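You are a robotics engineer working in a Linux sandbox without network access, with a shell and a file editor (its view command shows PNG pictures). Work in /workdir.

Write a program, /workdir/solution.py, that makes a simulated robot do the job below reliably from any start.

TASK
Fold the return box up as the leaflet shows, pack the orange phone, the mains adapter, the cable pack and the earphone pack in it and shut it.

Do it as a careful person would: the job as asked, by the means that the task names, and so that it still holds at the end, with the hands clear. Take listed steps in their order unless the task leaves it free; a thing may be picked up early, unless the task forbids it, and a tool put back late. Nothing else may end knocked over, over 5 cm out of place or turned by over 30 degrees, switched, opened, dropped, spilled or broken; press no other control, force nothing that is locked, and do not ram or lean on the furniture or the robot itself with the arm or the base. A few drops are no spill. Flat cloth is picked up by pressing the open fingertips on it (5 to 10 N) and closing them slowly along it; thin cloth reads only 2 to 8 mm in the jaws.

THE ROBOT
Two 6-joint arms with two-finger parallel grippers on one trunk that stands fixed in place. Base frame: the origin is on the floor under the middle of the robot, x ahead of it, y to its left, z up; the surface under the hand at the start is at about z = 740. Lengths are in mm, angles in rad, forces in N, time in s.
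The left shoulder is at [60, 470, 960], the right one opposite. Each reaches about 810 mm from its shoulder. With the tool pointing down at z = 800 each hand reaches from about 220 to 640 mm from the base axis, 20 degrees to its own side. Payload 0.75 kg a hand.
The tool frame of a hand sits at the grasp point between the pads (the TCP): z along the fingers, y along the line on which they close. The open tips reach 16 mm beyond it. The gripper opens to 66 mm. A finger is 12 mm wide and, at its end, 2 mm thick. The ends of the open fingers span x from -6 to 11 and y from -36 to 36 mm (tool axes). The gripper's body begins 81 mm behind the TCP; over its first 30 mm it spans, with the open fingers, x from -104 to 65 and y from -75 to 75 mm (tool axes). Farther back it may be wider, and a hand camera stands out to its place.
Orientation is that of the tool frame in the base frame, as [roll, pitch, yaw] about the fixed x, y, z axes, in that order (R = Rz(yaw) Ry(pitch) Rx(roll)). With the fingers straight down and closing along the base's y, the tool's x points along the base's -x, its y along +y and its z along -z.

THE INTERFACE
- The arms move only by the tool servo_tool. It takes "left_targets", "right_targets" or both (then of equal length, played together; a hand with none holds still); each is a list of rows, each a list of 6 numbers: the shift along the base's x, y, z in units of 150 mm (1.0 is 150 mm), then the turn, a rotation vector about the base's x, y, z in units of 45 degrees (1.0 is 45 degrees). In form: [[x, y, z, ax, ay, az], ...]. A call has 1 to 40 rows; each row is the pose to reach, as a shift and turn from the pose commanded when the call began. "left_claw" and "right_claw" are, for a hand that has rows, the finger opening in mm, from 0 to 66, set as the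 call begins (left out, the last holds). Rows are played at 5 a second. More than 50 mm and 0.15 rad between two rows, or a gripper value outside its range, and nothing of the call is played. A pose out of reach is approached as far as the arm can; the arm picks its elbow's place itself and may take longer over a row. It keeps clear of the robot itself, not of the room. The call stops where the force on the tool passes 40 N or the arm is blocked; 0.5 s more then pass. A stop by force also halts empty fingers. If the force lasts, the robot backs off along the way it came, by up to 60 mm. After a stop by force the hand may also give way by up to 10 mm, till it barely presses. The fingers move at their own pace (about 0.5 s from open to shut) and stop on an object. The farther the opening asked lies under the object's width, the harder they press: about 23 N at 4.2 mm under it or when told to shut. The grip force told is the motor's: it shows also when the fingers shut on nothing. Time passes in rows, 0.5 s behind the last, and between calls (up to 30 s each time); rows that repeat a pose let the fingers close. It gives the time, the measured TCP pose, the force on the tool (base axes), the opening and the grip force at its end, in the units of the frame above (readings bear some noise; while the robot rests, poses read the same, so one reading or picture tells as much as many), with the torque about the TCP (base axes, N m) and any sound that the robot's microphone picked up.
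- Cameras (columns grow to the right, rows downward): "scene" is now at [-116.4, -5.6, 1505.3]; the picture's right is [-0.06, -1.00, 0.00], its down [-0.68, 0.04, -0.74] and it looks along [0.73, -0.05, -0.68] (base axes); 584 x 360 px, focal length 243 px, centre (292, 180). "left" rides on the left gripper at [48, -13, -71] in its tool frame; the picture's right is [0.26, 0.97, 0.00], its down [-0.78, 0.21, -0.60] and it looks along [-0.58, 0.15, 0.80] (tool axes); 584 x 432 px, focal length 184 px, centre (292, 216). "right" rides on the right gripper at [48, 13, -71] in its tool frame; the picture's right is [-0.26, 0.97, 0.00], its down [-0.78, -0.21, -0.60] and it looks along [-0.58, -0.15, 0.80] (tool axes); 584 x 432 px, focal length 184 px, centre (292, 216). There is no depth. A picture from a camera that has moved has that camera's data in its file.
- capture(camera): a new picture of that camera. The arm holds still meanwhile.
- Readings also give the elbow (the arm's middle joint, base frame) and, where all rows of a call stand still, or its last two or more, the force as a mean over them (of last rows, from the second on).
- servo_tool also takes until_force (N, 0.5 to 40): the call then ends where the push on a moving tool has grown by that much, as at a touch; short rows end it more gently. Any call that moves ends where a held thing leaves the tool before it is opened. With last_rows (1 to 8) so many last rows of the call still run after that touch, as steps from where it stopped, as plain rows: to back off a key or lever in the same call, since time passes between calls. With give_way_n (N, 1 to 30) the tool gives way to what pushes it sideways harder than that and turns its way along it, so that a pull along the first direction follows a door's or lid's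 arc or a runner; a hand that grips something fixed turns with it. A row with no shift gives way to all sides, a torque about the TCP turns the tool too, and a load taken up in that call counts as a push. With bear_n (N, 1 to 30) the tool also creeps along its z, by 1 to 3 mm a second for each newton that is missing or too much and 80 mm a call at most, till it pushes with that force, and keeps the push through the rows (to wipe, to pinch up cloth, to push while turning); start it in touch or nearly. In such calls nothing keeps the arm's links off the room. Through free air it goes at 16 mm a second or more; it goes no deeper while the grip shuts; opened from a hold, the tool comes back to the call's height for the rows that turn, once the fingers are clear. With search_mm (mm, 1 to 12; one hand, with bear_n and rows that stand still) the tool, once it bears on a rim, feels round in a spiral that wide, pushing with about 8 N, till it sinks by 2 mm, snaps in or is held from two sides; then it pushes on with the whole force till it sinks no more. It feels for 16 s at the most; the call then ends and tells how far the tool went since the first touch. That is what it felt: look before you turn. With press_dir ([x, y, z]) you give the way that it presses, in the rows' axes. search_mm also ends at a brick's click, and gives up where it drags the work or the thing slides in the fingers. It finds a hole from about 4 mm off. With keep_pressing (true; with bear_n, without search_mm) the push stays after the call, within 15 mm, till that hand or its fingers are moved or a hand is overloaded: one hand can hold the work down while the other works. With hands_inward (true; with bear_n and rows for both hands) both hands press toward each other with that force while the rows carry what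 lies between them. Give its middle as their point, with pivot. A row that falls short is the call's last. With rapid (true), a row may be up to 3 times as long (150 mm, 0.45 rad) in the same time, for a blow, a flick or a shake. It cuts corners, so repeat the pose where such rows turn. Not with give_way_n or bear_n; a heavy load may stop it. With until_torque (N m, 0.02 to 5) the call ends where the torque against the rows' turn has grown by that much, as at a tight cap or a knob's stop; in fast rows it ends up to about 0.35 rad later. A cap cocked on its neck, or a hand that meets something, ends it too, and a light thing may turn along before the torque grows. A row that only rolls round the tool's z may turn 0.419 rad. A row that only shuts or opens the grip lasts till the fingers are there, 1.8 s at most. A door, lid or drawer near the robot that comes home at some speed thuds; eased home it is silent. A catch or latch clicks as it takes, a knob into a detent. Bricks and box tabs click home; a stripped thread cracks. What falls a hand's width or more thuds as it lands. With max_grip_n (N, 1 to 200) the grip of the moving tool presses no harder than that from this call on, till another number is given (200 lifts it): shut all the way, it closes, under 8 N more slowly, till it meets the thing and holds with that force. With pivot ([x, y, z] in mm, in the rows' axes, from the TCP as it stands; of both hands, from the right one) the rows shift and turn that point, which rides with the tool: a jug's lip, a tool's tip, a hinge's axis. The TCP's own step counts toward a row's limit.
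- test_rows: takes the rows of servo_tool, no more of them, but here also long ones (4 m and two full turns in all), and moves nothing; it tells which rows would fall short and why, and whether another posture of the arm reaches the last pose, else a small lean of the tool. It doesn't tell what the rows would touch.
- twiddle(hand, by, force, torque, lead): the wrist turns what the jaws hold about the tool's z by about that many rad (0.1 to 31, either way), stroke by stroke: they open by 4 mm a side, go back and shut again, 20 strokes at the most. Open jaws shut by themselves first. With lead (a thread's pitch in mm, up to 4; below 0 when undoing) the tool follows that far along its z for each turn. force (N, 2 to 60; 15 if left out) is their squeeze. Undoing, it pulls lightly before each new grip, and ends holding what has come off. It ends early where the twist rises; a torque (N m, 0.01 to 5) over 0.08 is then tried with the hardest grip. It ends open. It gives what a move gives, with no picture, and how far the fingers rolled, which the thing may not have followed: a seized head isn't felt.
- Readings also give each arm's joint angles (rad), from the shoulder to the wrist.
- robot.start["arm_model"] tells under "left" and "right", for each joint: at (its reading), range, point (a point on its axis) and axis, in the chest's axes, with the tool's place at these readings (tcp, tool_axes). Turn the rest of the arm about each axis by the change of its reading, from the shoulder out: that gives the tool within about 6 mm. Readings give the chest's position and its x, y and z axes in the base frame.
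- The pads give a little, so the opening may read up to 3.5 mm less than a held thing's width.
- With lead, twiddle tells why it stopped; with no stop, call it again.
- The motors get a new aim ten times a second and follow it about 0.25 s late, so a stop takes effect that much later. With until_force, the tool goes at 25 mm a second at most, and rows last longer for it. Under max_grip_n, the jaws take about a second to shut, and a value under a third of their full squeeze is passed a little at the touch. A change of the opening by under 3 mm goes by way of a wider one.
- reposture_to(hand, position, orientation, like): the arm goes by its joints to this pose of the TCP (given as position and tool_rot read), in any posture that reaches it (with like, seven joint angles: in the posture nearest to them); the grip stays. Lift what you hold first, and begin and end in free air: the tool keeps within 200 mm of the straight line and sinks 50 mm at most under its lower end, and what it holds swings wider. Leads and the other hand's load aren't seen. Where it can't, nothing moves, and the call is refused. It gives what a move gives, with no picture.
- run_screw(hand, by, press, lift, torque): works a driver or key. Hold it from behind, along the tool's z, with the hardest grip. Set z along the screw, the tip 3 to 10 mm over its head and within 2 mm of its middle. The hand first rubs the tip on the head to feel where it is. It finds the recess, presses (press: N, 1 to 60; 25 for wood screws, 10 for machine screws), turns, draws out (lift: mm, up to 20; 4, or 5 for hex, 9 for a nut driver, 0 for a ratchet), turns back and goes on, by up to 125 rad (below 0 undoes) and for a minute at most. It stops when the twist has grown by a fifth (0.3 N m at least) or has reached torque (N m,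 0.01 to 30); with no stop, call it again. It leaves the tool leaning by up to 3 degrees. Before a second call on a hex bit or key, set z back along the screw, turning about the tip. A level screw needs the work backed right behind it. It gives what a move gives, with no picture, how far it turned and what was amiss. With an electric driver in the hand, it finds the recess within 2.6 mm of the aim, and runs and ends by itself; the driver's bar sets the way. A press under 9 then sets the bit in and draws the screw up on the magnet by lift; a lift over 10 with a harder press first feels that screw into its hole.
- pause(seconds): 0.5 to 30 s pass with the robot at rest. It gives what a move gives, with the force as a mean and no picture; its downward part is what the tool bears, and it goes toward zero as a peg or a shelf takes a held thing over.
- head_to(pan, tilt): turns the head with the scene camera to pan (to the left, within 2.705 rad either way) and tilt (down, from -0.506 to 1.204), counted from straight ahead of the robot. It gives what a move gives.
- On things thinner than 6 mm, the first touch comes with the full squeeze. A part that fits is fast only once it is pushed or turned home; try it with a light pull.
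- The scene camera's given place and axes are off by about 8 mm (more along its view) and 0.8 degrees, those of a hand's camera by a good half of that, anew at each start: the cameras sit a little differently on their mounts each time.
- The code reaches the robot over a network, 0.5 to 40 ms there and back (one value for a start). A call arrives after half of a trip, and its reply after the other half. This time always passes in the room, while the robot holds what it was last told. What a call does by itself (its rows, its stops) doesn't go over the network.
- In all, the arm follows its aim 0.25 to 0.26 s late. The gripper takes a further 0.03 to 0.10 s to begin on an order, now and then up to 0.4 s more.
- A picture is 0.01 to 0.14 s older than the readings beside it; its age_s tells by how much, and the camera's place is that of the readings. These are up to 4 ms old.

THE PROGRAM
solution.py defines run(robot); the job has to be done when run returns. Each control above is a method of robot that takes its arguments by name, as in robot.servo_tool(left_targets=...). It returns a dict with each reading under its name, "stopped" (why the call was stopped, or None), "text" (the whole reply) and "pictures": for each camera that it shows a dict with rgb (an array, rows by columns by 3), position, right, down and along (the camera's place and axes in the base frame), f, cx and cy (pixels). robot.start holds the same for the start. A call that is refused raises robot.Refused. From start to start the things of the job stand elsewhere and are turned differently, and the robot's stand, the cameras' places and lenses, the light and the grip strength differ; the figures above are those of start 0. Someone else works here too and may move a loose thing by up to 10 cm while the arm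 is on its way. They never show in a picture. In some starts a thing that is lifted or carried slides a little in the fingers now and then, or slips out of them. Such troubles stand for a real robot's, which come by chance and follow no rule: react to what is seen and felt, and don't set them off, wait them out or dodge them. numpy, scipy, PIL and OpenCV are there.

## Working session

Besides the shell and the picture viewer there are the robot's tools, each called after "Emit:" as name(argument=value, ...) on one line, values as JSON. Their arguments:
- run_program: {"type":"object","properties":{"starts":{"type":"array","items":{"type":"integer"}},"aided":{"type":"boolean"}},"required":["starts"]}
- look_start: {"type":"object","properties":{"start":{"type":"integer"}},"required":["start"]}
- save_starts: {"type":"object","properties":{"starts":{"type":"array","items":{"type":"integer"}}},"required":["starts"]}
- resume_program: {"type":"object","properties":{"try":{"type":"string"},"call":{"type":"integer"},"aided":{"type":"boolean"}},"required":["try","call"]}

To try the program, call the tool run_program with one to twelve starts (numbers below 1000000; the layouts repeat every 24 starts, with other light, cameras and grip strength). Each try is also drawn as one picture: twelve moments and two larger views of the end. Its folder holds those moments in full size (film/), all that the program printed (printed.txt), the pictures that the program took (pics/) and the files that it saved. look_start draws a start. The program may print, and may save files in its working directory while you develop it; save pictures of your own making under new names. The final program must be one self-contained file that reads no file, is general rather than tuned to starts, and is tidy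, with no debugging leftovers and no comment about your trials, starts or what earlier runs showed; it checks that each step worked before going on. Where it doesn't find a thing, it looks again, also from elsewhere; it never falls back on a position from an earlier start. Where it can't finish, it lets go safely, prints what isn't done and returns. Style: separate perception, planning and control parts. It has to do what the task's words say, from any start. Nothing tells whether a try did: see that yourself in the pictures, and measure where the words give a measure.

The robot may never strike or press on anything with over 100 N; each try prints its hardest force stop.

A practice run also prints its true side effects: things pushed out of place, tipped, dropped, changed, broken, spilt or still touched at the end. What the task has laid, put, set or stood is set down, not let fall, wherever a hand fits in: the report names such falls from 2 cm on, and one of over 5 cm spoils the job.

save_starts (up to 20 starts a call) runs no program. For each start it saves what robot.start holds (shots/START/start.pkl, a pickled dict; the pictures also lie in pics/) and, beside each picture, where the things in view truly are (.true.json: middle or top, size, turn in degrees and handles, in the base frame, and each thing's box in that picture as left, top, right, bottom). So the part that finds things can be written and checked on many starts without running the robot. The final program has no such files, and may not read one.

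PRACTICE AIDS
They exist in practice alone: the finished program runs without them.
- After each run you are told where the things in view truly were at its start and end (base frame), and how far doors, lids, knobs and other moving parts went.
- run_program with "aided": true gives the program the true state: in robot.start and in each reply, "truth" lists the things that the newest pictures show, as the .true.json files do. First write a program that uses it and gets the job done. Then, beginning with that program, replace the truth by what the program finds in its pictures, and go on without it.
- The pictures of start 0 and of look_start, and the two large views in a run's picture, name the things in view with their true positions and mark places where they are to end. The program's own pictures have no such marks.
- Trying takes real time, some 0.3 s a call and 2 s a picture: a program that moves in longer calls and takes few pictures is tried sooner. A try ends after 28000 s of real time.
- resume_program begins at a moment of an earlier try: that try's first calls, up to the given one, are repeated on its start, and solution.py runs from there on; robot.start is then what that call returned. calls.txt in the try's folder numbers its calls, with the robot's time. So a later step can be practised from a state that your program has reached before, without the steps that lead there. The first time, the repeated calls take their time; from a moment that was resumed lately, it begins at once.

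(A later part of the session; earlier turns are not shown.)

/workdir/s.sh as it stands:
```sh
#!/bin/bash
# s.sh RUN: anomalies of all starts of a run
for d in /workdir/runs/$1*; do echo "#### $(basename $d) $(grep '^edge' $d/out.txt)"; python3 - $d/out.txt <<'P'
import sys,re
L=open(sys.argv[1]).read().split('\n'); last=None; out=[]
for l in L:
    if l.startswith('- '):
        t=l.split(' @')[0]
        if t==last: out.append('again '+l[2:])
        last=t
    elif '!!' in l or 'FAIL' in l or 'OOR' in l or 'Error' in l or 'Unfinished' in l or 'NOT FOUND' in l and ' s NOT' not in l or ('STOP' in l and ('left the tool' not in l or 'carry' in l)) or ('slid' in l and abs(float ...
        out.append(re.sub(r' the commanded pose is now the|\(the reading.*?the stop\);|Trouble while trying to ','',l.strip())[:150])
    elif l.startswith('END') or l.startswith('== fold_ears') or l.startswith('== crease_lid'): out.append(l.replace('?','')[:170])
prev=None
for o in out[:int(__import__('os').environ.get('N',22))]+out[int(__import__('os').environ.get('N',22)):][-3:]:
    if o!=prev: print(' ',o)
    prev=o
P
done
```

Emit:
run_program(starts=[161,152,154,155,151,153,302,303,304,305,306,307], aided=true)

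```text
start 161: the program ran to its end; ended at 1196 s after 783 calls; force stops 0; side effects: none; picture: runs/098_start161/film.png
truly, at the start (base frame, mm): return box middle [438.0, -52.0, 741.0], turned -179.0 degrees; orange phone middle [459.0, 386.0, 748.0], turned 0.0 degrees; return box inside top [438.0, -54.0, 743.0], turned -179.0 degrees; mains adapter middle [450.0, 195.0, 751.0], turned 27.0 degrees; cable pack middle [666.0, -358.0, 750.0], turned -104.0 degrees; earphone pack middle [326.0, -403.0, 749.0], turned -54.0 degrees; return box right lid wing middle [329.0, -249.0, 741.0], turned to 0.0 degrees (shut 90.0, open 0.0); return box right back ear middle [316.0, -153.0, 741.0], turned to 0.0 degrees (shut 90.0, open 0.0); return box back wall middle [440.0, -151.0, 741.0], turned to -0.0 degrees (shut 90.0, open 0.0); return box lid middle [442.0, -244.0, 741.0], turned to 0.0 degrees (shut 90.0, open 0.0); return box right side middle [314.0, -54.0, 741.0], turned to 0.0 degrees (shut 90.0, open 0.0); return box lid flap middle [444.0, -333.0, 741.0], turned to 0.0 degrees (shut 90.0, open 0.0); return box right front ear middle [312.0, 46.0, 741.0], turned to -0.0 degrees (shut 90.0, open 0.0); return box left lid wing middle [555.0, -245.0, 741.0], turned to 0.0 degrees (shut 90.0, open 0.0); return box left back ear middle [563.0, -148.0, 741.0], turned to 0.0 degrees (shut 90.0, open 0.0); return box wall top middle [435.0, 75.0, 741.0], turned to -0.0 degrees (shut 90.0, open 0.0)
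truly, at the end (base frame, mm): return box middle [380.0, 3.0, 741.0], turned -178.0 degrees; return box wall top middle [378.0, 74.0, 791.0], turned to 83.2 degrees (shut 90.0, open 0.0); return box front wall middle [378.0, 77.0, 766.0], turned to 89.4 degrees (shut 90.0, open 0.0); return box inner wall middle [378.0, 70.0, 767.0], turned to 95.9 degrees (shut 90.0, open 0.0); return box lid flap middle [378.0, 66.0, 771.0], turned to 87.5 degrees (shut 90.0, open 0.0); return box back wall middle [382.0, -72.0, 766.0], turned to 87.4 degrees (shut 90.0, open 0.0)
truly, parts that move: return box right lid wing turns from 90 (shut) to 0 (open) degrees: 0 at the start, 0 to 172 on the way, 100.1 at the end; return box right back ear turns from 90 (shut) to 0 (open) degrees: 0 at the start, -27.9 to 155.5 on the way, 89.4 at the end; return box back wall turns from 90 (shut) to 0 (open) degrees: -0 at the start, -2.5 to 90.5 on the way, 87.4 at the end; return box lid turns from 90 (shut) to 0 (open) degrees: 0 at the start, -0.5 to 92.1 on the way, 92.1 at the end; return box right side turns from 90 (shut) to 0 (open) degrees: 0 at the start, 0 to 146.8 on the way, 89.4 at the end; return box lid flap turns from 90 (shut) to 0 (open) degrees: 0 at the start, 0 to 120.4 on the way, 87.5 at the end; return box right front ear turns from 90 (shut) to 0 (open) degrees: -0 at the start, -27.9 to 150.8 on the way, 89.6 at the end; return box left lid wing turns from 90 (shut) to 0 (open) degrees: 0 at the start, 0 to 170.9 on the way, 99 at the end

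start 152: the program ran to its end; ended at 1200 s after 795 calls; force stops 1, the hardest at 40 N; side effects: none; picture: runs/098_start152/film.png
truly, at the start (base frame, mm): return box middle [416.0, -26.0, 741.0], turned 156.0 degrees; orange phone middle [483.0, 309.0, 748.0], turned 153.0 degrees; return box inside top [416.0, -28.0, 743.0], turned 156.0 degrees; mains adapter middle [345.0, 265.0, 751.0], turned -108.0 degrees; cable pack middle [506.0, -360.0, 750.0], turned -95.0 degrees; earphone pack middle [560.0, -199.0, 749.0], turned 89.0 degrees; return box right front ear middle [344.0, 115.0, 741.0], turned to -0.0 degrees (shut 90.0, open 0.0); return box right side middle [303.0, 24.0, 741.0], turned to 0.0 degrees (shut 90.0, open 0.0); return box front wall middle [456.0, 64.0, 741.0], turned to -0.0 degrees (shut 90.0, open 0.0); return box wall top middle [468.0, 90.0, 741.0], turned to -0.0 degrees (shut 90.0, open 0.0); return box inner wall middle [479.0, 115.0, 741.0], turned to -0.0 degrees (shut 90.0, open 0.0); return box lid middle [339.0, -202.0, 741.0], turned to -0.0 degrees (shut 90.0, open 0.0); return box back wall middle [377.0, -117.0, 741.0], turned to -0.0 degrees (shut 90.0, open 0.0); return box left lid wing middle [441.0, -250.0, 741.0], turned to 0.0 degrees (shut 90.0, open 0.0); return box right back ear middle [264.0, -66.0, 741.0], turned to 0.0 degrees (shut 90.0, open 0.0); return box lid flap middle [303.0, -284.0, 741.0], turned to 0.0 degrees (shut 90.0, open 0.0)
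truly, at the end (base frame, mm): return box middle [381.0, 0.0, 741.0], turned -179.0 degrees; return box wall top middle [380.0, 71.0, 791.0], turned to 80.2 degrees (shut 90.0, open 0.0); return box back wall middle [382.0, -75.0, 766.0], turned to 87.3 degrees (shut 90.0, open 0.0); return box front wall middle [380.0, 74.0, 766.0], turned to 89.5 degrees (shut 90.0, open 0.0); return box inner wall middle [380.0, 67.0, 768.0], turned to 98.9 degrees (shut 90.0, open 0.0); return box lid flap middle [380.0, 63.0, 775.0], turned to 88.5 degrees (shut 90.0, open 0.0)
truly, parts that move: return box right front ear turns from 90 (shut) to 0 (open) degrees: -0 at the start, -26.7 to 148.8 on the way, 89.6 at the end; return box right side turns from 90 (shut) to 0 (open) degrees: 0 at the start, 0 to 145.9 on the way, 89.4 at the end; return box front wall turns from 90 (shut) to 0 (open) degrees: -0 at the start, -0.1 to 92.6 on the way, 89.5 at the end; return box wall top turns from 90 (shut) to 0 (open) degrees: -0 at the start, -0 to 94.3 on the way, 80.2 at the end; return box inner wall turns from 90 (shut) to 0 (open) degrees: -0 at the start, -0 to 109 on the way, 98.9 at the end; return box lid turns from 90 (shut) to 0 (open) degrees: -0 at the start, -0.8 to 91.2 on the way, 90.9 at the end; return box back wall turns from 90 (shut) to 0 (open) degrees: -0 at the start, -0.7 to 90.5 on the way, 87.3 at the end; return box left lid wing turns from 90 (shut) to 0 (open) degrees: 0 at the start, 0 to 172 on the way, 100.3 at the end

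start 154: the program ran to its end; ended at 790 s after 573 calls; force stops 0; side effects: none; picture: runs/098_start154/film.png
truly, at the start (base frame, mm): return box middle [421.0, -56.0, 741.0], turned 148.0 degrees; orange phone middle [400.0, 316.0, 748.0], turned -131.0 degrees; return box inside top [421.0, -57.0, 743.0], turned 148.0 degrees; mains adapter middle [358.0, 210.0, 751.0], turned 126.0 degrees; cable pack middle [611.0, -362.0, 750.0], turned 70.0 degrees; earphone pack middle [437.0, -399.0, 749.0], turned 167.0 degrees; return box right front ear middle [370.0, 95.0, 741.0], turned to -0.0 degrees (shut 90.0, open 0.0); return box right side middle [317.0, 10.0, 741.0], turned to 0.0 degrees (shut 90.0, open 0.0); return box lid middle [319.0, -218.0, 741.0], turned to -0.0 degrees (shut 90.0, open 0.0); return box back wall middle [369.0, -139.0, 741.0], turned to -0.0 degrees (shut 90.0, open 0.0); return box left lid wing middle [413.0, -281.0, 741.0], turned to 0.0 degrees (shut 90.0, open 0.0); return box front wall middle [474.0, 28.0, 741.0], turned to -0.0 degrees (shut 90.0, open 0.0); return box wall top middle [489.0, 52.0, 741.0], turned to -0.0 degrees (shut 90.0, open 0.0); return box inner wall middle [504.0, 75.0, 741.0], turned to -0.0 degrees (shut 90.0, open 0.0); return box left back ear middle [473.0, -205.0, 741.0], turned to 0.0 degrees (shut 90.0, open 0.0); return box lid flap middle [271.0, -293.0, 741.0], turned to 0.0 degrees (shut 90.0, open 0.0)
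truly, at the end (base frame, mm): return box middle [402.0, 81.0, 742.0], turned 179.0 degrees; orange phone middle [400.0, 316.0, 748.0], turned -131.0 degrees; return box inside top [402.0, 80.0, 743.0], turned 179.0 degrees; mains adapter middle [295.0, 336.0, 751.0], turned 171.0 degrees; cable pack middle [611.0, -362.0, 750.0], turned 70.0 degrees; earphone pack middle [437.0, -399.0, 749.0], turned 167.0 degrees; white plug middle [310.0, 413.0, 744.0], turned 0.0 degrees; blue plug middle [400.0, 428.0, 744.0], turned 0.0 degrees; return box wall top middle [404.0, 185.0, 784.0], turned to 43.5 degrees (shut 90.0, open 0.0); return box lid flap middle [397.0, -200.0, 742.0], turned to 1.4 degrees (shut 90.0, open 0.0); return box inner wall middle [404.0, 161.0, 794.0], turned to 67.7 degrees (shut 90.0, open 0.0); return box right front ear middle [332.0, 156.0, 768.0], turned to 85.1 degrees (shut 90.0, open 0.0); return box front wall middle [404.0, 170.0, 761.0], turned to 52.8 degrees (shut 90.0, open 0.0); return box right lid wing middle [285.0, -112.0, 742.0], turned to 0.2 degrees (shut 90.0, open 0.0); return box lid middle [398.0, -111.0, 742.0], turned to -0.0 degrees (shut 90.0, open 0.0); return box right side middle [301.0, 83.0, 766.0], turned to 85.0 degrees (shut 90.0, open 0.0)
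truly, parts that move: return box right front ear turns from 90 (shut) to 0 (open) degrees: -0 at the start, -27.9 to 147.2 on the way, 85.1 at the end; return box right side turns from 90 (shut) to 0 (open) degrees: 0 at the start, 0 to 146.4 on the way, 85 at the end; return box lid turns from 90 (shut) to 0 (open) degrees: -0 at the start, -1.6 to 3 on the way, -0 at the end; return box back wall turns from 90 (shut) to 0 (open) degrees: -0 at the start, -1.7 to 11.5 on the way, -1.4 at the end; return box left lid wing turns from 90 (shut) to 0 (open) degrees: 0 at the start, 0 to 0.2 on the way, 0.2 at the end; return box front wall turns from 90 (shut) to 0 (open) degrees: -0 at the start, -0.2 to 92.1 on the way, 52.8 at the end; return box wall top turns from 90 (shut) to 0 (open) degrees: -0 at the start, -0 to 85 on the way, 43.5 at the end; return box inner wall turns from 90 (shut) to 0 (open) degrees: -0 at the start, -0 to 114.8 on the way, 67.7 at the end

start 155: the program ran to its end; ended at 1120 s after 727 calls; force stops 0; side effects: none; picture: runs/098_start155/film.png
truly, at the start (base frame, mm): return box middle [390.0, 17.0, 741.0], turned 173.0 degrees; orange phone middle [579.0, 305.0, 748.0], turned -56.0 degrees; return box inside top [390.0, 15.0, 743.0], turned 173.0 degrees; mains adapter middle [341.0, 317.0, 751.0], turned 19.0 degrees; cable pack middle [651.0, -335.0, 750.0], turned -58.0 degrees; earphone pack middle [342.0, -376.0, 749.0], turned 55.0 degrees; return box back wall middle [378.0, -82.0, 741.0], turned to -0.0 degrees (shut 90.0, open 0.0); return box lid middle [368.0, -174.0, 741.0], turned to -0.0 degrees (shut 90.0, open 0.0); return box right lid wing middle [255.0, -164.0, 741.0],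 turned to 0.0 degrees (shut 90.0, open 0.0); return box right back ear middle [256.0, -67.0, 741.0], turned to 0.0 degrees (shut 90.0, open 0.0); return box front wall middle [401.0, 115.0, 741.0], turned to -0.0 degrees (shut 90.0, open 0.0); return box right front ear middle [279.0, 130.0, 741.0], turned to -0.0 degrees (shut 90.0, open 0.0); return box wall top middle [405.0, 142.0, 741.0], turned to -0.0 degrees (shut 90.0, open 0.0); return box inner wall middle [408.0, 170.0, 741.0], turned to -0.0 degrees (shut 90.0, open 0.0); return box lid flap middle [357.0, -263.0, 741.0], turned to 0.0 degrees (shut 90.0, open 0.0); return box right side middle [267.0, 31.0, 741.0], turned to 0.0 degrees (shut 90.0, open 0.0)
truly, at the end (base frame, mm): return box middle [382.0, 12.0, 741.0], turned -178.0 degrees; return box wall top middle [380.0, 83.0, 791.0], turned to 81.7 degrees (shut 90.0, open 0.0); return box front wall middle [380.0, 86.0, 766.0], turned to 89.5 degrees (shut 90.0, open 0.0); return box inner wall middle [380.0, 79.0, 767.0], turned to 97.3 degrees (shut 90.0, open 0.0); return box lid flap middle [380.0, 74.0, 771.0], turned to 87.2 degrees (shut 90.0, open 0.0); return box back wall middle [384.0, -63.0, 766.0], turned to 87.5 degrees (shut 90.0, open 0.0)
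truly, parts that move: return box back wall turns from 90 (shut) to 0 (open) degrees: -0 at the start, -0.5 to 90.5 on the way, 87.5 at the end; return box lid turns from 90 (shut) to 0 (open) degrees: -0 at the start, -0.7 to 92.4 on the way, 92.4 at the end; return box right lid wing turns from 90 (shut) to 0 (open) degrees: 0 at the start, 0 to 172 on the way, 100.5 at the end; return box right back ear turns from 90 (shut) to 0 (open) degrees: 0 at the start, -25.5 to 154.1 on the way, 89.4 at the end; return box front wall turns from 90 (shut) to 0 (open) degrees: -0 at the start, -0.1 to 91.3 on the way, 89.5 at the end; return box right front ear turns from 90 (shut) to 0 (open) degrees: -0 at the start, -25.5 to 146.1 on the way, 89.6 at the end; return box wall top turns from 90 (shut) to 0 (open) degrees: -0 at the start, -0 to 96.2 on the way, 81.7 at the end; return box inner wall turns from 90 (shut) to 0 (open) degrees: -0 at the start, -0 to 108.2 on the way, 97.3 at the end

start 151: the program ran to its end; ended at 1285 s after 841 calls; force stops 0; side effects: none; picture: runs/098_start151/film.png
truly, at the start (base frame, mm): return box middle [410.0, -88.0, 741.0], turned -159.0 degrees; orange phone middle [437.0, 151.0, 748.0], turned 80.0 degrees; return box inside top [411.0, -89.0, 743.0], turned -159.0 degrees; mains adapter middle [334.0, 254.0, 751.0], turned -54.0 degrees; cable pack middle [516.0, -447.0, 750.0], turned 45.0 degrees; earphone pack middle [283.0, -415.0, 749.0], turned 114.0 degrees; return box right lid wing middle [374.0, -311.0, 741.0], turned to 0.0 degrees (shut 90.0, open 0.0); return box right back ear middle [330.0, -224.0, 741.0], turned to 0.0 degrees (shut 90.0, open 0.0); return box inner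 wall middle [356.0, 56.0, 741.0], turned to -0.0 degrees (shut 90.0, open 0.0); return box lid middle [479.0, -268.0, 741.0], turned to 0.0 degrees (shut 90.0, open 0.0); return box wall top middle [365.0, 31.0, 741.0], turned to -0.0 degrees (shut 90.0, open 0.0); return box back wall middle [445.0, -180.0, 741.0], turned to -0.0 degrees (shut 90.0, open 0.0); return box front wall middle [375.0, 4.0, 741.0], turned to -0.0 degrees (shut 90.0, open 0.0); return box lid flap middle [510.0, -351.0, 741.0], turned to 0.0 degrees (shut 90.0, open 0.0); return box left front ear middle [490.0, 49.0, 741.0], turned to -0.0 degrees (shut 90.0, open 0.0); return box right front ear middle [259.0, -38.0, 741.0], turned to -0.0 degrees (shut 90.0, open 0.0)
truly, at the end (base frame, mm): return box middle [385.0, 0.0, 741.0], turned -178.0 degrees; return box wall top middle [383.0, 71.0, 791.0], turned to 81.8 degrees (shut 90.0, open 0.0); return box back wall middle [387.0, -75.0, 766.0], turned to 87.5 degrees (shut 90.0, open 0.0); return box front wall middle [383.0, 74.0, 766.0], turned to 89.5 degrees (shut 90.0, open 0.0); return box inner wall middle [383.0, 67.0, 767.0], turned to 97.3 degrees (shut 90.0, open 0.0); return box lid flap middle [383.0, 63.0, 770.0], turned to 87.2 degrees (shut 90.0, open 0.0)
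truly, parts that move: return box right lid wing turns from 90 (shut) to 0 (open) degrees: 0 at the start, 0 to 172 on the way, 100.5 at the end; return box right back ear turns from 90 (shut) to 0 (open) degrees: 0 at the start, -25.4 to 157.1 on the way, 89.4 at the end; return box inner wall turns from 90 (shut) to 0 (open) degrees: -0 at the start, -0 to 110 on the way, 97.3 at the end; return box lid turns from 90 (shut) to 0 (open) degrees: 0 at the start, -0.8 to 93.1 on the way, 92.5 at the end; return box wall top turns from 90 (shut) to 0 (open) degrees: -0 at the start, -0 to 97 on the way, 81.8 at the end; return box back wall turns from 90 (shut) to 0 (open) degrees: -0 at the start, -0.5 to 90.5 on the way, 87.5 at the end; return box front wall turns from 90 (shut) to 0 (open) degrees: -0 at the start, -0.1 to 92.2 on the way, 89.5 at the end; return box lid flap turns from 90 (shut) to 0 (open) degrees: 0 at the start, 0 to 126.7 on the way, 87.2 at the end

start 153: the program ran to its end; ended at 1241 s after 833 calls; force stops 0; side effects: none; picture: runs/098_start153/film.png
truly, at the start (base frame, mm): return box middle [463.0, -105.0, 741.0], turned 2.0 degrees; orange phone middle [497.0, 301.0, 748.0], turned 38.0 degrees; return box inside top [463.0, -103.0, 743.0], turned 2.0 degrees; mains adapter middle [315.0, 342.0, 751.0], turned 132.0 degrees; cable pack middle [650.0, -376.0, 750.0], turned 33.0 degrees; earphone pack middle [321.0, -376.0, 749.0], turned -45.0 degrees; return box left front ear middle [343.0, -209.0, 741.0], turned to -0.0 degrees (shut 90.0, open 0.0); return box left side middle [340.0, -109.0, 741.0], turned to 0.0 degrees (shut 90.0, open 0.0); return box left lid wing middle [343.0, 87.0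, 741.0], turned to 0.0 degrees (shut 90.0, open 0.0); return box front wall middle [467.0, -203.0, 741.0], turned to -0.0 degrees (shut 90.0, open 0.0); return box wall top middle [468.0, -231.0, 741.0], turned to -0.0 degrees (shut 90.0, open 0.0); return box left back ear middle [336.0, -11.0, 741.0], turned to 0.0 degrees (shut 90.0, open 0.0); return box inner wall middle [469.0, -258.0, 741.0], turned to -0.0 degrees (shut 90.0, open 0.0); return box lid middle [456.0, 88.0, 741.0], turned to 0.0 degrees (shut 90.0, open 0.0); return box back wall middle [460.0, -6.0, 741.0], turned to -0.0 degrees (shut 90.0, open 0.0); return box lid flap middle [453.0, 177.0, 741.0], turned to 0.0 degrees (shut 90.0, open 0.0)
truly, at the end (base frame, mm): return box middle [368.0, -10.0, 741.0], turned -2.0 degrees; mains adapter middle [312.0, -28.0, 754.0], turned 87.0 degrees; cable pack middle [410.0, 33.0, 753.0], turned 171.0 degrees; earphone pack middle [328.0, 30.0, 752.0], turned 177.0 degrees; return box wall top middle [366.0, -81.0, 791.0], turned to 83.4 degrees (shut 90.0, open 0.0); return box front wall middle [366.0, -84.0, 766.0], turned to 89.4 degrees (shut 90.0, open 0.0); return box left front ear middle [296.0, -78.0, 766.0], turned to 89.6 degrees (shut 90.0, open 0.0); return box inner wall middle [366.0, -77.0, 767.0], turned to 95.7 degrees (shut 90.0, open 0.0); return box lid flap middle [366.0, -72.0, 769.0], turned to 86.8 degrees (shut 90.0, open 0.0); return box back wall middle [370.0, 66.0, 766.0], turned to 87.5 degrees (shut 90.0, open 0.0); return box left back ear middle [298.0, 63.0, 766.0], turned to 89.4 degrees (shut 90.0, open 0.0)
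truly, parts that move: return box left front ear turns from 90 (shut) to 0 (open) degrees: -0 at the start, -25.7 to 148 on the way, 89.6 at the end; return box left side turns from 90 (shut) to 0 (open) degrees: 0 at the start, 0 to 145.5 on the way, 89.4 at the end; return box left lid wing turns from 90 (shut) to 0 (open) degrees: 0 at the start, 0 to 172 on the way, 100.2 at the end; return box front wall turns from 90 (shut) to 0 (open) degrees: -0 at the start, -0.1 to 92.4 on the way, 89.4 at the end; return box wall top turns from 90 (shut) to 0 (open) degrees: -0 at the start, -0 to 97.5 on the way, 83.4 at the end; return box left back ear turns from 90 (shut) to 0 (open) degrees: 0 at the start, -25.6 to 154.9 on the way, 89.4 at the end; return box inner wall turns from 90 (shut) to 0 (open) degrees: -0 at the start, -0 to 109.2 on the way, 95.7 at the end; return box lid turns from 90 (shut) to 0 (open) degrees: 0 at the start, -0.5 to 92.9 on the way, 92.9 at the end

start 302: the program ran to its end; ended at 1110 s after 738 calls; force stops 0; side effects: none; picture: runs/098_start302/film.png
truly, at the start (base frame, mm): return box middle [466.0, 14.0, 741.0], turned 176.0 degrees; orange phone middle [505.0, 328.0, 748.0], turned -56.0 degrees; return box inside top [466.0, 12.0, 743.0], turned 176.0 degrees; mains adapter middle [366.0, 284.0, 751.0], turned -82.0 degrees; cable pack middle [621.0, -261.0, 750.0], turned -107.0 degrees; earphone pack middle [500.0, -359.0, 749.0], turned 30.0 degrees; return box right front ear middle [349.0, 122.0, 741.0], turned to -0.0 degrees (shut 90.0, open 0.0); return box inner wall middle [476.0, 168.0, 741.0], turned to -0.0 degrees (shut 90.0, open 0.0); return box wall top middle [474.0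, 141.0, 741.0], turned to -0.0 degrees (shut 90.0, open 0.0); return box right lid wing middle [340.0, -173.0, 741.0], turned to 0.0 degrees (shut 90.0, open 0.0); return box front wall middle [472.0, 113.0, 741.0], turned to -0.0 degrees (shut 90.0, open 0.0); return box right back ear middle [336.0, -76.0, 741.0], turned to 0.0 degrees (shut 90.0, open 0.0); return box right side middle [342.0, 22.0, 741.0], turned to 0.0 degrees (shut 90.0, open 0.0); return box lid middle [453.0, -178.0, 741.0], turned to 0.0 degrees (shut 90.0, open 0.0); return box back wall middle [459.0, -84.0, 741.0], turned to -0.0 degrees (shut 90.0, open 0.0); return box lid flap middle [447.0, -267.0, 741.0], turned to 0.0 degrees (shut 90.0, open 0.0)
truly, at the end (base frame, mm): return box middle [415.0, -4.0, 741.0], turned -179.0 degrees; return box wall top middle [413.0, 67.0, 791.0], turned to 83.5 degrees (shut 90.0, open 0.0); return box back wall middle [417.0, -80.0, 766.0], turned to 87.4 degrees (shut 90.0, open 0.0); return box front wall middle [413.0, 70.0, 766.0], turned to 89.4 degrees (shut 90.0, open 0.0); return box lid flap middle [413.0, 58.0, 772.0], turned to 87.6 degrees (shut 90.0, open 0.0)
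truly, parts that move: return box right front ear turns from 90 (shut) to 0 (open) degrees: -0 at the start, -25.4 to 145.5 on the way, 89.6 at the end; return box inner wall turns from 90 (shut) to 0 (open) degrees: -0 at the start, -0 to 103.5 on the way, 95.6 at the end; return box wall top turns from 90 (shut) to 0 (open) degrees: -0 at the start, -0 to 96.9 on the way, 83.5 at the end; return box right lid wing turns from 90 (shut) to 0 (open) degrees: 0 at the start, 0 to 172 on the way, 100.2 at the end; return box front wall turns from 90 (shut) to 0 (open) degrees: -0 at the start, -0.1 to 92.1 on the way, 89.4 at the end; return box right back ear turns from 90 (shut) to 0 (open) degrees: 0 at the start, -25.3 to 157.2 on the way, 89.4 at the end; return box right side turns from 90 (shut) to 0 (open) degrees: 0 at the start, 0 to 145.4 on the way, 89.5 at the end; return box lid turns from 90 (shut) to 0 (open) degrees: 0 at the start, -0.5 to 92.1 on the way, 91.9 at the end

start 303: the program ran to its end; ended at 1195 s after 780 calls; force stops 0; side effects: none; picture: runs/098_start303/film.png
truly, at the start (base frame, mm): return box middle [398.0, -25.0, 741.0], turned 9.0 degrees; orange phone middle [464.0, 307.0, 748.0], turned -92.0 degrees; return box inside top [397.0, -23.0, 743.0], turned 9.0 degrees; mains adapter middle [344.0, 356.0, 751.0], turned 96.0 degrees; cable pack middle [437.0, -404.0, 750.0], turned -6.0 degrees; earphone pack middle [316.0, -311.0, 749.0], turned 17.0 degrees; return box lid middle [368.0, 165.0, 741.0], turned to 0.0 degrees (shut 90.0, open 0.0); return box lid flap middle [355.0, 253.0, 741.0], turned to 0.0 degrees (shut 90.0, open 0.0); return box right lid wing middle [480.0, 185.0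, 741.0], turned to 0.0 degrees (shut 90.0, open 0.0); return box back wall middle [383.0, 72.0, 741.0], turned to -0.0 degrees (shut 90.0, open 0.0); return box left lid wing middle [256.0, 151.0, 741.0], turned to 0.0 degrees (shut 90.0, open 0.0); return box left front ear middle [291.0, -143.0, 741.0], turned to -0.0 degrees (shut 90.0, open 0.0); return box right back ear middle [505.0, 91.0, 741.0], turned to 0.0 degrees (shut 90.0, open 0.0); return box front wall middle [413.0, -123.0, 741.0], turned to -0.0 degrees (shut 90.0, open 0.0); return box wall top middle [417.0, -150.0, 741.0], turned to -0.0 degrees (shut 90.0, open 0.0); return box left back ear middle [261.0, 53.0, 741.0], turned to 0.0 degrees (shut 90.0, open 0.0)
truly, at the end (base frame, mm): return box middle [375.0, -2.0, 741.0], turned -1.0 degrees; mains adapter middle [319.0, -22.0, 754.0], turned 88.0 degrees; cable pack middle [415.0, 42.0, 753.0], turned 173.0 degrees; earphone pack middle [325.0, 38.0, 752.0], turned 177.0 degrees; return box wall top middle [374.0, -73.0, 791.0], turned to 82.9 degrees (shut 90.0, open 0.0); return box front wall middle [374.0, -76.0, 766.0], turned to 89.5 degrees (shut 90.0, open 0.0); return box left front ear middle [304.0, -72.0, 766.0], turned to 89.6 degrees (shut 90.0, open 0.0); return box inner wall middle [374.0, -69.0, 767.0], turned to 96.2 degrees (shut 90.0, open 0.0); return box back wall middle [376.0, 73.0, 766.0], turned to 87.5 degrees (shut 90.0, open 0.0); return box lid flap middle [374.0, -65.0, 770.0], turned to 87.2 degrees (shut 90.0, open 0.0); return box left back ear middle [304.0, 70.0, 766.0], turned to 90.5 degrees (shut 90.0, open 0.0); return box right back ear middle [448.0, 67.0, 766.0], turned to 90.4 degrees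 (shut 90.0, open 0.0)
truly, parts that move: return box lid turns from 90 (shut) to 0 (open) degrees: 0 at the start, -0.4 to 92.4 on the way, 92.4 at the end; return box lid flap turns from 90 (shut) to 0 (open) degrees: 0 at the start, 0 to 122.4 on the way, 87.2 at the end; return box right lid wing turns from 90 (shut) to 0 (open) degrees: 0 at the start, 0 to 172 on the way, 99.9 at the end; return box back wall turns from 90 (shut) to 0 (open) degrees: -0 at the start, -0.4 to 90.6 on the way, 87.5 at the end; return box left lid wing turns from 90 (shut) to 0 (open) degrees: 0 at the start, 0 to 172 on the way, 100 at the end; return box left front ear turns from 90 (shut) to 0 (open) degrees: -0 at the start, -28.2 to 145.7 on the way, 89.6 at the end; return box right back ear turns from 90 (shut) to 0 (open) degrees: 0 at the start, -25.7 to 167.2 on the way, 90.4 at the end; return box front wall turns from 90 (shut) to 0 (open) degrees: -0 at the start, -0.1 to 91.2 on the way, 89.5 at the end

start 304: the program ran to its end; ended at 1169 s after 773 calls; force stops 0; side effects: none; picture: runs/098_start304/film.png
truly, at the start (base frame, mm): return box middle [431.0, -62.0, 741.0], turned -168.0 degrees; orange phone middle [480.0, 218.0, 748.0], turned 98.0 degrees; return box inside top [431.0, -64.0, 743.0], turned -168.0 degrees; mains adapter middle [717.0, 221.0, 751.0], turned 128.0 degrees; cable pack middle [409.0, -435.0, 750.0], turned -44.0 degrees; earphone pack middle [313.0, -386.0, 749.0], turned 146.0 degrees; return box right lid wing middle [362.0, -277.0, 741.0], turned to 0.0 degrees (shut 90.0, open 0.0); return box lid middle [472.0, -250.0, 741.0], turned to 0.0 degrees (shut 90.0, open 0.0); return box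 lid flap middle [491.0, -337.0, 741.0], turned to 0.0 degrees (shut 90.0, open 0.0); return box inner wall middle [398.0, 89.0, 741.0], turned to -0.0 degrees (shut 90.0, open 0.0); return box right back ear middle [331.0, -184.0, 741.0], turned to 0.0 degrees (shut 90.0, open 0.0); return box wall top middle [404.0, 62.0, 741.0], turned to -0.0 degrees (shut 90.0, open 0.0); return box front wall middle [410.0, 35.0, 741.0], turned to -0.0 degrees (shut 90.0, open 0.0); return box right front ear middle [289.0, 9.0, 741.0], turned to -0.0 degrees (shut 90.0, open 0.0); return box back wall middle [452.0, -158.0, 741.0], turned to -0.0 degrees (shut 90.0, open 0.0); return box right side middle [310.0, -88.0, 741.0], turned to 0.0 degrees (shut 90.0, open 0.0)
truly, at the end (base frame, mm): return box middle [379.0, -4.0, 741.0], turned 180.0 degrees; return box wall top middle [379.0, 67.0, 791.0], turned to 81.3 degrees (shut 90.0, open 0.0); return box back wall middle [378.0, -79.0, 766.0], turned to 87.4 degrees (shut 90.0, open 0.0); return box front wall middle [379.0, 70.0, 766.0], turned to 89.5 degrees (shut 90.0, open 0.0); return box inner wall middle [379.0, 63.0, 767.0], turned to 97.7 degrees (shut 90.0, open 0.0); return box lid flap middle [379.0, 59.0, 771.0], turned to 87.3 degrees (shut 90.0, open 0.0)
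truly, parts that move: return box right lid wing turns from 90 (shut) to 0 (open) degrees: 0 at the start, 0 to 172 on the way, 99.8 at the end; return box lid turns from 90 (shut) to 0 (open) degrees: 0 at the start, -0.7 to 92.3 on the way, 92.3 at the end; return box lid flap turns from 90 (shut) to 0 (open) degrees: 0 at the start, 0 to 121.8 on the way, 87.3 at the end; return box inner wall turns from 90 (shut) to 0 (open) degrees: -0 at the start, -0 to 109.5 on the way, 97.7 at the end; return box right back ear turns from 90 (shut) to 0 (open) degrees: 0 at the start, -27.9 to 154.6 on the way, 89.4 at the end; return box wall top turns from 90 (shut) to 0 (open) degrees: -0 at the start, -0 to 97.2 on the way, 81.3 at the end; return box front wall turns from 90 (shut) to 0 (open) degrees: -0 at the start, -0.1 to 91.2 on the way, 89.5 at the end; return box right front ear turns from 90 (shut) to 0 (open) degrees: -0 at the start, -27.9 to 149.9 on the way, 89.6 at the end

start 305: the program ran to its end; ended at 1147 s after 759 calls; force stops 0; side effects: none; picture: runs/098_start305/film.png
truly, at the start (base frame, mm): return box middle [438.0, -52.0, 741.0], turned -179.0 degrees; orange phone middle [459.0, 386.0, 748.0], turned 0.0 degrees; return box inside top [438.0, -54.0, 743.0], turned -179.0 degrees; mains adapter middle [450.0, 195.0, 751.0], turned 27.0 degrees; cable pack middle [666.0, -358.0, 750.0], turned -104.0 degrees; earphone pack middle [326.0, -403.0, 749.0], turned -54.0 degrees; return box right front ear middle [312.0, 46.0, 741.0], turned to -0.0 degrees (shut 90.0, open 0.0); return box inner wall middle [435.0, 102.0, 741.0], turned to -0.0 degrees (shut 90.0, open 0.0); return box wall top middle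 [435.0, 75.0, 741.0], turned to -0.0 degrees (shut 90.0, open 0.0); return box front wall middle [436.0, 47.0, 741.0], turned to -0.0 degrees (shut 90.0, open 0.0); return box right side middle [314.0, -54.0, 741.0], turned to 0.0 degrees (shut 90.0, open 0.0); return box right lid wing middle [329.0, -249.0, 741.0], turned to 0.0 degrees (shut 90.0, open 0.0); return box right back ear middle [316.0, -153.0, 741.0], turned to 0.0 degrees (shut 90.0, open 0.0); return box lid middle [442.0, -244.0, 741.0], turned to 0.0 degrees (shut 90.0, open 0.0); return box back wall middle [440.0, -151.0, 741.0], turned to -0.0 degrees (shut 90.0, open 0.0); return box lid flap middle [444.0, -333.0, 741.0], turned to 0.0 degrees (shut 90.0, open 0.0)
truly, at the end (base frame, mm): return box middle [377.0, -4.0, 741.0], turned -179.0 degrees; return box wall top middle [376.0, 67.0, 791.0], turned to 83.7 degrees (shut 90.0, open 0.0); return box back wall middle [379.0, -79.0, 766.0], turned to 89.3 degrees (shut 90.0, open 0.0); return box front wall middle [376.0, 70.0, 766.0], turned to 89.4 degrees (shut 90.0, open 0.0); return box inner wall middle [376.0, 63.0, 767.0], turned to 95.4 degrees (shut 90.0, open 0.0)
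truly, parts that move: return box right front ear turns from 90 (shut) to 0 (open) degrees: -0 at the start, -29.2 to 148.7 on the way, 89.6 at the end; return box inner wall turns from 90 (shut) to 0 (open) degrees: -0 at the start, -0 to 109.4 on the way, 95.4 at the end; return box wall top turns from 90 (shut) to 0 (open) degrees: -0 at the start, -0 to 97.6 on the way, 83.7 at the end; return box front wall turns from 90 (shut) to 0 (open) degrees: -0 at the start, -0.1 to 90.9 on the way, 89.4 at the end; return box right side turns from 90 (shut) to 0 (open) degrees: 0 at the start, 0 to 147.2 on the way, 89.5 at the end; return box right lid wing turns from 90 (shut) to 0 (open) degrees: 0 at the start, 0 to 172 on the way, 100.2 at the end; return box right back ear turns from 90 (shut) to 0 (open) degrees: 0 at the start, -29.2 to 155.2 on the way, 89.5 at the end; return box lid turns from 90 (shut) to 0 (open) degrees: 0 at the start, -0.6 to 92.9 on the way, 92.9 at the end

start 306: the program ran to its end; ended at 1108 s after 726 calls; force stops 0; side effects: none; picture: runs/098_start306/film.png
truly, at the start (base frame, mm): return box middle [423.0, 4.0, 741.0], turned 168.0 degrees; orange phone middle [430.0, 389.0, 748.0], turned 111.0 degrees; return box inside top [423.0, 2.0, 743.0], turned 168.0 degrees; mains adapter middle [307.0, 276.0, 751.0], turned -128.0 degrees; cable pack middle [585.0, -371.0, 750.0], turned 100.0 degrees; earphone pack middle [308.0, -388.0, 749.0], turned -4.0 degrees; return box right lid wing middle [272.0, -164.0, 741.0], turned to 0.0 degrees (shut 90.0, open 0.0); return box right back ear middle [282.0, -67.0, 741.0], turned to 0.0 degrees (shut 90.0, open 0.0); return box right front ear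 middle [323.0, 127.0, 741.0], turned to -0.0 degrees (shut 90.0, open 0.0); return box right side middle [302.0, 29.0, 741.0], turned to 0.0 degrees (shut 90.0, open 0.0); return box lid middle [384.0, -185.0, 741.0], turned to 0.0 degrees (shut 90.0, open 0.0); return box back wall middle [403.0, -93.0, 741.0], turned to -0.0 degrees (shut 90.0, open 0.0); return box front wall middle [444.0, 100.0, 741.0], turned to -0.0 degrees (shut 90.0, open 0.0); return box wall top middle [450.0, 127.0, 741.0], turned to -0.0 degrees (shut 90.0, open 0.0); return box lid flap middle [365.0, -272.0, 741.0], turned to 0.0 degrees (shut 90.0, open 0.0); return box inner wall middle [455.0, 154.0, 741.0], turned to -0.0 degrees (shut 90.0, open 0.0)
truly, at the end (base frame, mm): return box middle [381.0, -2.0, 741.0], turned -179.0 degrees; return box wall top middle [380.0, 69.0, 791.0], turned to 83.6 degrees (shut 90.0, open 0.0); return box front wall middle [380.0, 72.0, 766.0], turned to 89.4 degrees (shut 90.0, open 0.0); return box back wall middle [381.0, -77.0, 766.0], turned to 87.5 degrees (shut 90.0, open 0.0); return box inner wall middle [380.0, 65.0, 767.0], turned to 95.5 degrees (shut 90.0, open 0.0); return box lid flap middle [380.0, 61.0, 769.0], turned to 86.7 degrees (shut 90.0, open 0.0)
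truly, parts that move: return box right lid wing turns from 90 (shut) to 0 (open) degrees: 0 at the start, 0 to 172 on the way, 100.6 at the end; return box right back ear turns from 90 (shut) to 0 (open) degrees: 0 at the start, -27.5 to 156.2 on the way, 89.4 at the end; return box right front ear turns from 90 (shut) to 0 (open) degrees: -0 at the start, -27.5 to 147.5 on the way, 89.6 at the end; return box right side turns from 90 (shut) to 0 (open) degrees: 0 at the start, 0 to 146.2 on the way, 89.4 at the end; return box lid turns from 90 (shut) to 0 (open) degrees: 0 at the start, -0.7 to 93 on the way, 93 at the end; return box back wall turns from 90 (shut) to 0 (open) degrees: -0 at the start, -0.5 to 90.5 on the way, 87.5 at the end; return box front wall turns from 90 (shut) to 0 (open) degrees: -0 at the start, -0.1 to 91.2 on the way, 89.4 at the end; return box wall top turns from 90 (shut) to 0 (open) degrees: -0 at the start, -0 to 97.1 on the way, 83.6 at the end

start 307: the program ran to its end; ended at 1191 s after 770 calls; force stops 0; side effects: none; picture: runs/098_start307/film.png
truly, at the start (base frame, mm): return box middle [325.0, 61.0, 741.0], turned 173.0 degrees; orange phone middle [591.0, 261.0, 748.0], turned -160.0 degrees; return box inside top [325.0, 59.0, 743.0], turned 173.0 degrees; mains adapter middle [424.0, 353.0, 751.0], turned -64.0 degrees; cable pack middle [494.0, -326.0, 750.0], turned -177.0 degrees; earphone pack middle [362.0, -357.0, 749.0], turned -104.0 degrees; return box front wall middle [338.0, 159.0, 741.0], turned to -0.0 degrees (shut 90.0, open 0.0); return box lid middle [301.0, -130.0, 741.0], turned to 0.0 degrees (shut 90.0, open 0.0); return box wall top middle [341.0, 187.0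, 741.0], turned to -0.0 degrees (shut 90.0, open 0.0); return box back wall middle [313.0, -37.0, 741.0], turned to -0.0 degrees (shut 90.0, open 0.0); return box left lid wing middle [413.0, -147.0, 741.0], turned to 0.0 degrees (shut 90.0, open 0.0); return box inner wall middle [345.0, 214.0, 741.0], turned to -0.0 degrees (shut 90.0, open 0.0); return box lid flap middle [290.0, -218.0, 741.0], turned to 0.0 degrees (shut 90.0, open 0.0); return box left back ear middle [436.0, -52.0, 741.0], turned to 0.0 degrees (shut 90.0, open 0.0); return box right front ear middle [215.0, 176.0, 741.0], turned to -0.0 degrees (shut 90.0, open 0.0); return box right side middle [203.0, 76.0, 741.0], turned to 0.0 degrees (shut 90.0, open 0.0)
truly, at the end (base frame, mm): return box middle [370.0, 0.0, 741.0], turned -179.0 degrees; return box wall top middle [368.0, 71.0, 791.0], turned to 85.3 degrees (shut 90.0, open 0.0); return box back wall middle [371.0, -75.0, 766.0], turned to 87.4 degrees (shut 90.0, open 0.0); return box front wall middle [368.0, 74.0, 766.0], turned to 89.4 degrees (shut 90.0, open 0.0); return box inner wall middle [368.0, 67.0, 767.0], turned to 93.9 degrees (shut 90.0, open 0.0); return box lid flap middle [368.0, 63.0, 773.0], turned to 88.0 degrees (shut 90.0, open 0.0)
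truly, parts that move: return box front wall turns from 90 (shut) to 0 (open) degrees: -0 at the start, -0.1 to 90.9 on the way, 89.4 at the end; return box lid turns from 90 (shut) to 0 (open) degrees: 0 at the start, -0.8 to 91.9 on the way, 91.5 at the end; return box wall top turns from 90 (shut) to 0 (open) degrees: -0 at the start, -0.7 to 97.2 on the way, 85.3 at the end; return box back wall turns from 90 (shut) to 0 (open) degrees: -0 at the start, -1 to 90.5 on the way, 87.4 at the end; return box left lid wing turns from 90 (shut) to 0 (open) degrees: 0 at the start, 0 to 172 on the way, 100.1 at the end; return box inner wall turns from 90 (shut) to 0 (open) degrees: -0 at the start, -0.9 to 99.2 on the way, 93.9 at the end; return box lid flap turns from 90 (shut) to 0 (open) degrees: 0 at the start, 0 to 131.7 on the way, 88 at the end; return box left back ear turns from 90 (shut) to 0 (open) degrees: 0 at the start, -27.1 to 157.4 on the way, 89.4 at the end
```

```bash
cd /workdir && N=12 ./s.sh 098
```

```text
#### 098_start151 edge 213 home 402.0 lid 402.0
  again make room for the blank @42
  == fold_ears call 305 clock 460 [411 -13 181.1] NS84 NFE85 NBE91 FS84 FFE87 FBE89
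  again lock the front wall @410
  == crease_lid call 652 clock 957 [408 132 183.9] FW89 WT83 IW96 flap69 NS89 NFE90 NBE90 nw101 FS89 FFE90 FBE89 fw101
  END [385 0 181.6] FW90 WT82 IW97 BW88 lid92 flap87 NS90 NFE90 NBE89 nw100 FS90 FFE90 FBE89 fw100
  END ora[ 29. -15.  10.] mai[-53. -20.  12.] cab[43. 45. 12.] ear[-34.  37.  10.]
#### 098_start152 edge 246 home 412.0 lid 402.0
  again make room for the blank @42
  !317 STOP stopped in row 3 (left hand): the force on the tool passed its limit at 40 N (the readings
  !! fold in the front ears: stopped in row 3 (left hand): the force on the tool passed its limit at 40 N  measured one
  == fold_ears call 324 clock 477 [418 -3 178.2] NS85 NFE85 NBE90 FS84 FFE87 FBE91
  == crease_lid call 605 clock 873 [410 126 181.8] FW90 WT81 IW98 flap68 NS89 NFE90 NBE89 nw101 FS89 FFE90 FBE90 fw101
  END [381 0 180.8] FW90 WT80 IW99 BW87 lid91 flap88 NS89 NFE90 NBE89 nw100 FS89 FFE90 FBE89 fw100
  END ora[ 31. -16.  10.] mai[-53. -21.  12.] cab[40. 44. 12.] ear[-38.  38.  10.]
#### 098_start153 edge 256 home 422.0 lid 410.0
  again make room for the blank @42
  again lay the blank straight @72
  == fold_ears call 302 clock 445 [428 9 0.6] NS84 NFE85 NBE89 FS84 FFE86 FBE91
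  == crease_lid call 607 clock 864 [407 -129 358.4] FW89 WT84 IW95 flap68 NS89 NFE90 NBE89 nw101 FS89 FFE90 FBE91 fw101
  again pack the cable pack @720
  END [368 -10 358.4] FW89 WT83 IW96 BW88 lid93 flap87 NS89 NFE90 NBE89 nw100 FS89 FFE90 FBE93 fw100
  END ora[-28. -16.  10.] mai[ 55. -20.  12.] cab[-41.  44.  12.] ear[41. 39. 10.]
#### 098_start154 edge 248 home 414.0 lid 402.0
  == fold_ears call 291 clock 442 [422 8 176.4] NS85 NFE85 NBE89 FS84 FFE87 FBE90
  again lock the front wall @399
  !! lock the front wall: the inner wall does not come in
  again lock the front wall @456
  !! lock the front wall: the inner wall does not come in
  again lock the front wall @514
  !! lock the front wall: the inner wall does not come in
  raise Unfinished(f"could not {task}")
  job.Unfinished: could not lock the front wall
  END [402 81 178.9] FW53 WT44 IW68 BW-1 flap1 NS85 NFE85 NBE89 FS88 FFE87 FBE90
  END ora[   7. -235.    6.] mai[ 112. -253.   10.] cab[-218.  439.    8.] ear[-44. 479.   8.]
#### 098_start155 edge 242 home 408.0 lid 402.0
  == fold_ears call 238 clock 368 [431 -13 176.3] NS84 NFE84 NBE89 FS85 FFE85 FBE90
  == crease_lid call 524 clock 776 [412 130 181.4] FW89 WT83 IW96 flap68 NS89 NFE90 NBE89 nw101 FS89 FFE90 FBE89 fw100
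  again pack the cable pack @614
  END [382 12 181.6] FW90 WT82 IW97 BW88 lid92 flap87 NS89 NFE90 NBE89 nw100 FS89 FFE90 FBE89 fw100
  END ora[ 28. -16.  10.] mai[-57. -20.  12.] cab[41. 45. 12.] ear[-42.  38.  10.]
#### 098_start161 edge 248 home 414.0 lid 402.0
  16r 35/0.43 FAIL e-0,4,-0.2
  == fold_ears call 269 clock 411 [426 -3 181.3] NS85 NFE87 NBE90 FS85 FFE87 FBE89
  == crease_lid call 554 clock 816 [398 122 183.1] FW89 WT83 IW96 flap69 NS89 NFE90 NBE89 nw101 FS89 FFE90 FBE89 fw100
  again pack the cable pack @644
  item cable r NOT FOUND
  !! pack the cable pack: the cable pack lies too far out
  again pack the cable pack @655
  again pack the cable pack @670
  END [380 3 181.6] FW89 WT83 IW96 BW87 lid92 flap88 NS89 NFE90 NBE89 nw100 FS89 FFE90 FBE89 fw99
  END ora[ 31. -17.  10.] mai[-54. -18.  12.] cab[42. 44. 12.] ear[-43.  40.  10.]
#### 098_start302 edge 304 home 402.0 lid 402.0
  == fold_ears call 261 clock 388 [404 -3 179.3] NS84 NFE84 NBE91 FS85 FFE87 FBE90
  == crease_lid call 530 clock 766 [401 128 181.9] FW89 WT83 IW96 flap68 NS89 NFE90 NBE90 nw101 FS89 FFE90 FBE90 fw100
  again pack the cable pack @620
  item orang l NOT FOUND [0.37]
  END [415 -4 181.2] FW89 WT84 IW96 BW87 lid92 flap88 NS90 NFE90 NBE89 nw100 FS90 FFE90 FBE89 fw100
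  END ora[ 26. -17.  10.] mai[-59. -20.  12.] cab[45. 44. 12.] ear[-37.  38.  10.]
#### 098_start303 edge 220 home 402.0 lid 402.0
  == fold_ears call 266 clock 404 [403 3 3.2] NS85 NFE83 NBE88 FS85 FFE86 FBE90
  == crease_lid call 543 clock 803 [402 -123 357.2] FW90 WT82 IW97 flap70 NS89 NFE90 NBE88 nw101 FS89 FFE90 FBE90 fw100
  again pack the earphone pack @651
  END [375 -2 359.2] FW90 WT83 IW96 BW88 lid92 flap87 NS89 NFE90 NBE90 nw100 FS89 FFE90 FBE90 fw100
  END ora[-28. -18.  10.] mai[ 56. -21.  12.] cab[-39.  45.  12.] ear[51. 39. 10.]
#### 098_start304 edge 247 home 414.0 lid 402.0
  == fold_ears call 286 clock 426 [432 -4 176.8] NS85 NFE86 NBE89 FS85 FFE86 FBE90
  == crease_lid call 569 clock 825 [407 120 180.8] FW90 WT82 IW98 flap68 NS89 NFE90 NBE89 nw100 FS89 FFE90 FBE90 fw100
  again pack the mains adapter @693
  END [379 -4 179.7] FW90 WT81 IW98 BW87 lid92 flap87 NS89 NFE90 NBE89 nw100 FS89 FFE90 FBE89 fw99
  END ora[ 27. -16.  10.] mai[-61. -22.  12.] cab[40. 44. 12.] ear[-44.  36.  10.]
#### 098_start305 edge 248 home 414.0 lid 402.0
  16r 79/0.49 FAIL e-1,6,-0.3
  == fold_ears call 287 clock 428 [424 -6 179.2] NS85 NFE85 NBE90 FS85 FFE86 FBE90
  == crease_lid call 556 clock 808 [401 125 182.2] FW89 WT84 IW95 flap70 NS89 NFE90 NBE89 nw101 FS89 FFE90 FBE90 fw101
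  again pack the cable pack @646
  END [377 -4 181.1] FW89 WT84 IW95 BW89 lid93 flap87 NS90 NFE90 NBE90 nw100 FS90 FFE90 FBE90 fw100
  END ora[ 31. -17.  10.] mai[-55. -21.  12.] cab[41. 45. 12.] ear[-38.  38.  10.]
#### 098_start306 edge 246 home 412.0 lid 402.0
  == fold_ears call 238 clock 362 [427 -12 177.7] NS85 NFE85 NBE90 FS84 FFE87 FBE90
  == crease_lid call 507 clock 741 [404 127 182.0] FW89 WT83 IW96 flap69 NS89 NFE90 NBE90 nw101 FS89 FFE90 FBE90 fw100
  again pack the earphone pack @580
  again pack the mains adapter @647
  END [381 -2 180.5] FW89 WT84 IW96 BW88 lid93 flap87 NS89 NFE90 NBE89 nw101 FS89 FFE90 FBE89 fw100
  END ora[ 27. -16.  10.] mai[-57. -19.  12.] cab[43. 44. 12.] ear[-39.  38.  10.]
#### 098_start307 edge 225 home 402.0 lid 402.0
  again make room for the blank @42
  == fold_ears call 270 clock 411 [401 -4 179.0] NS85 NFE86 NBE89 FS85 FFE87 FBE91
  == crease_lid call 564 clock 838 [398 121 181.5] FW89 WT85 IW94 flap69 NS89 NFE90 NBE89 nw101 FS89 FFE90 FBE90 fw100
  again pack the mains adapter @690
  END [370 0 181.2] FW89 WT85 IW94 BW87 lid92 flap88 NS89 NFE90 NBE89 nw100 FS89 FFE90 FBE89 fw100
  END ora[ 28. -16.  10.] mai[-56. -19.  12.] cab[42. 45. 12.] ear[-38.  39.  10.]
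```

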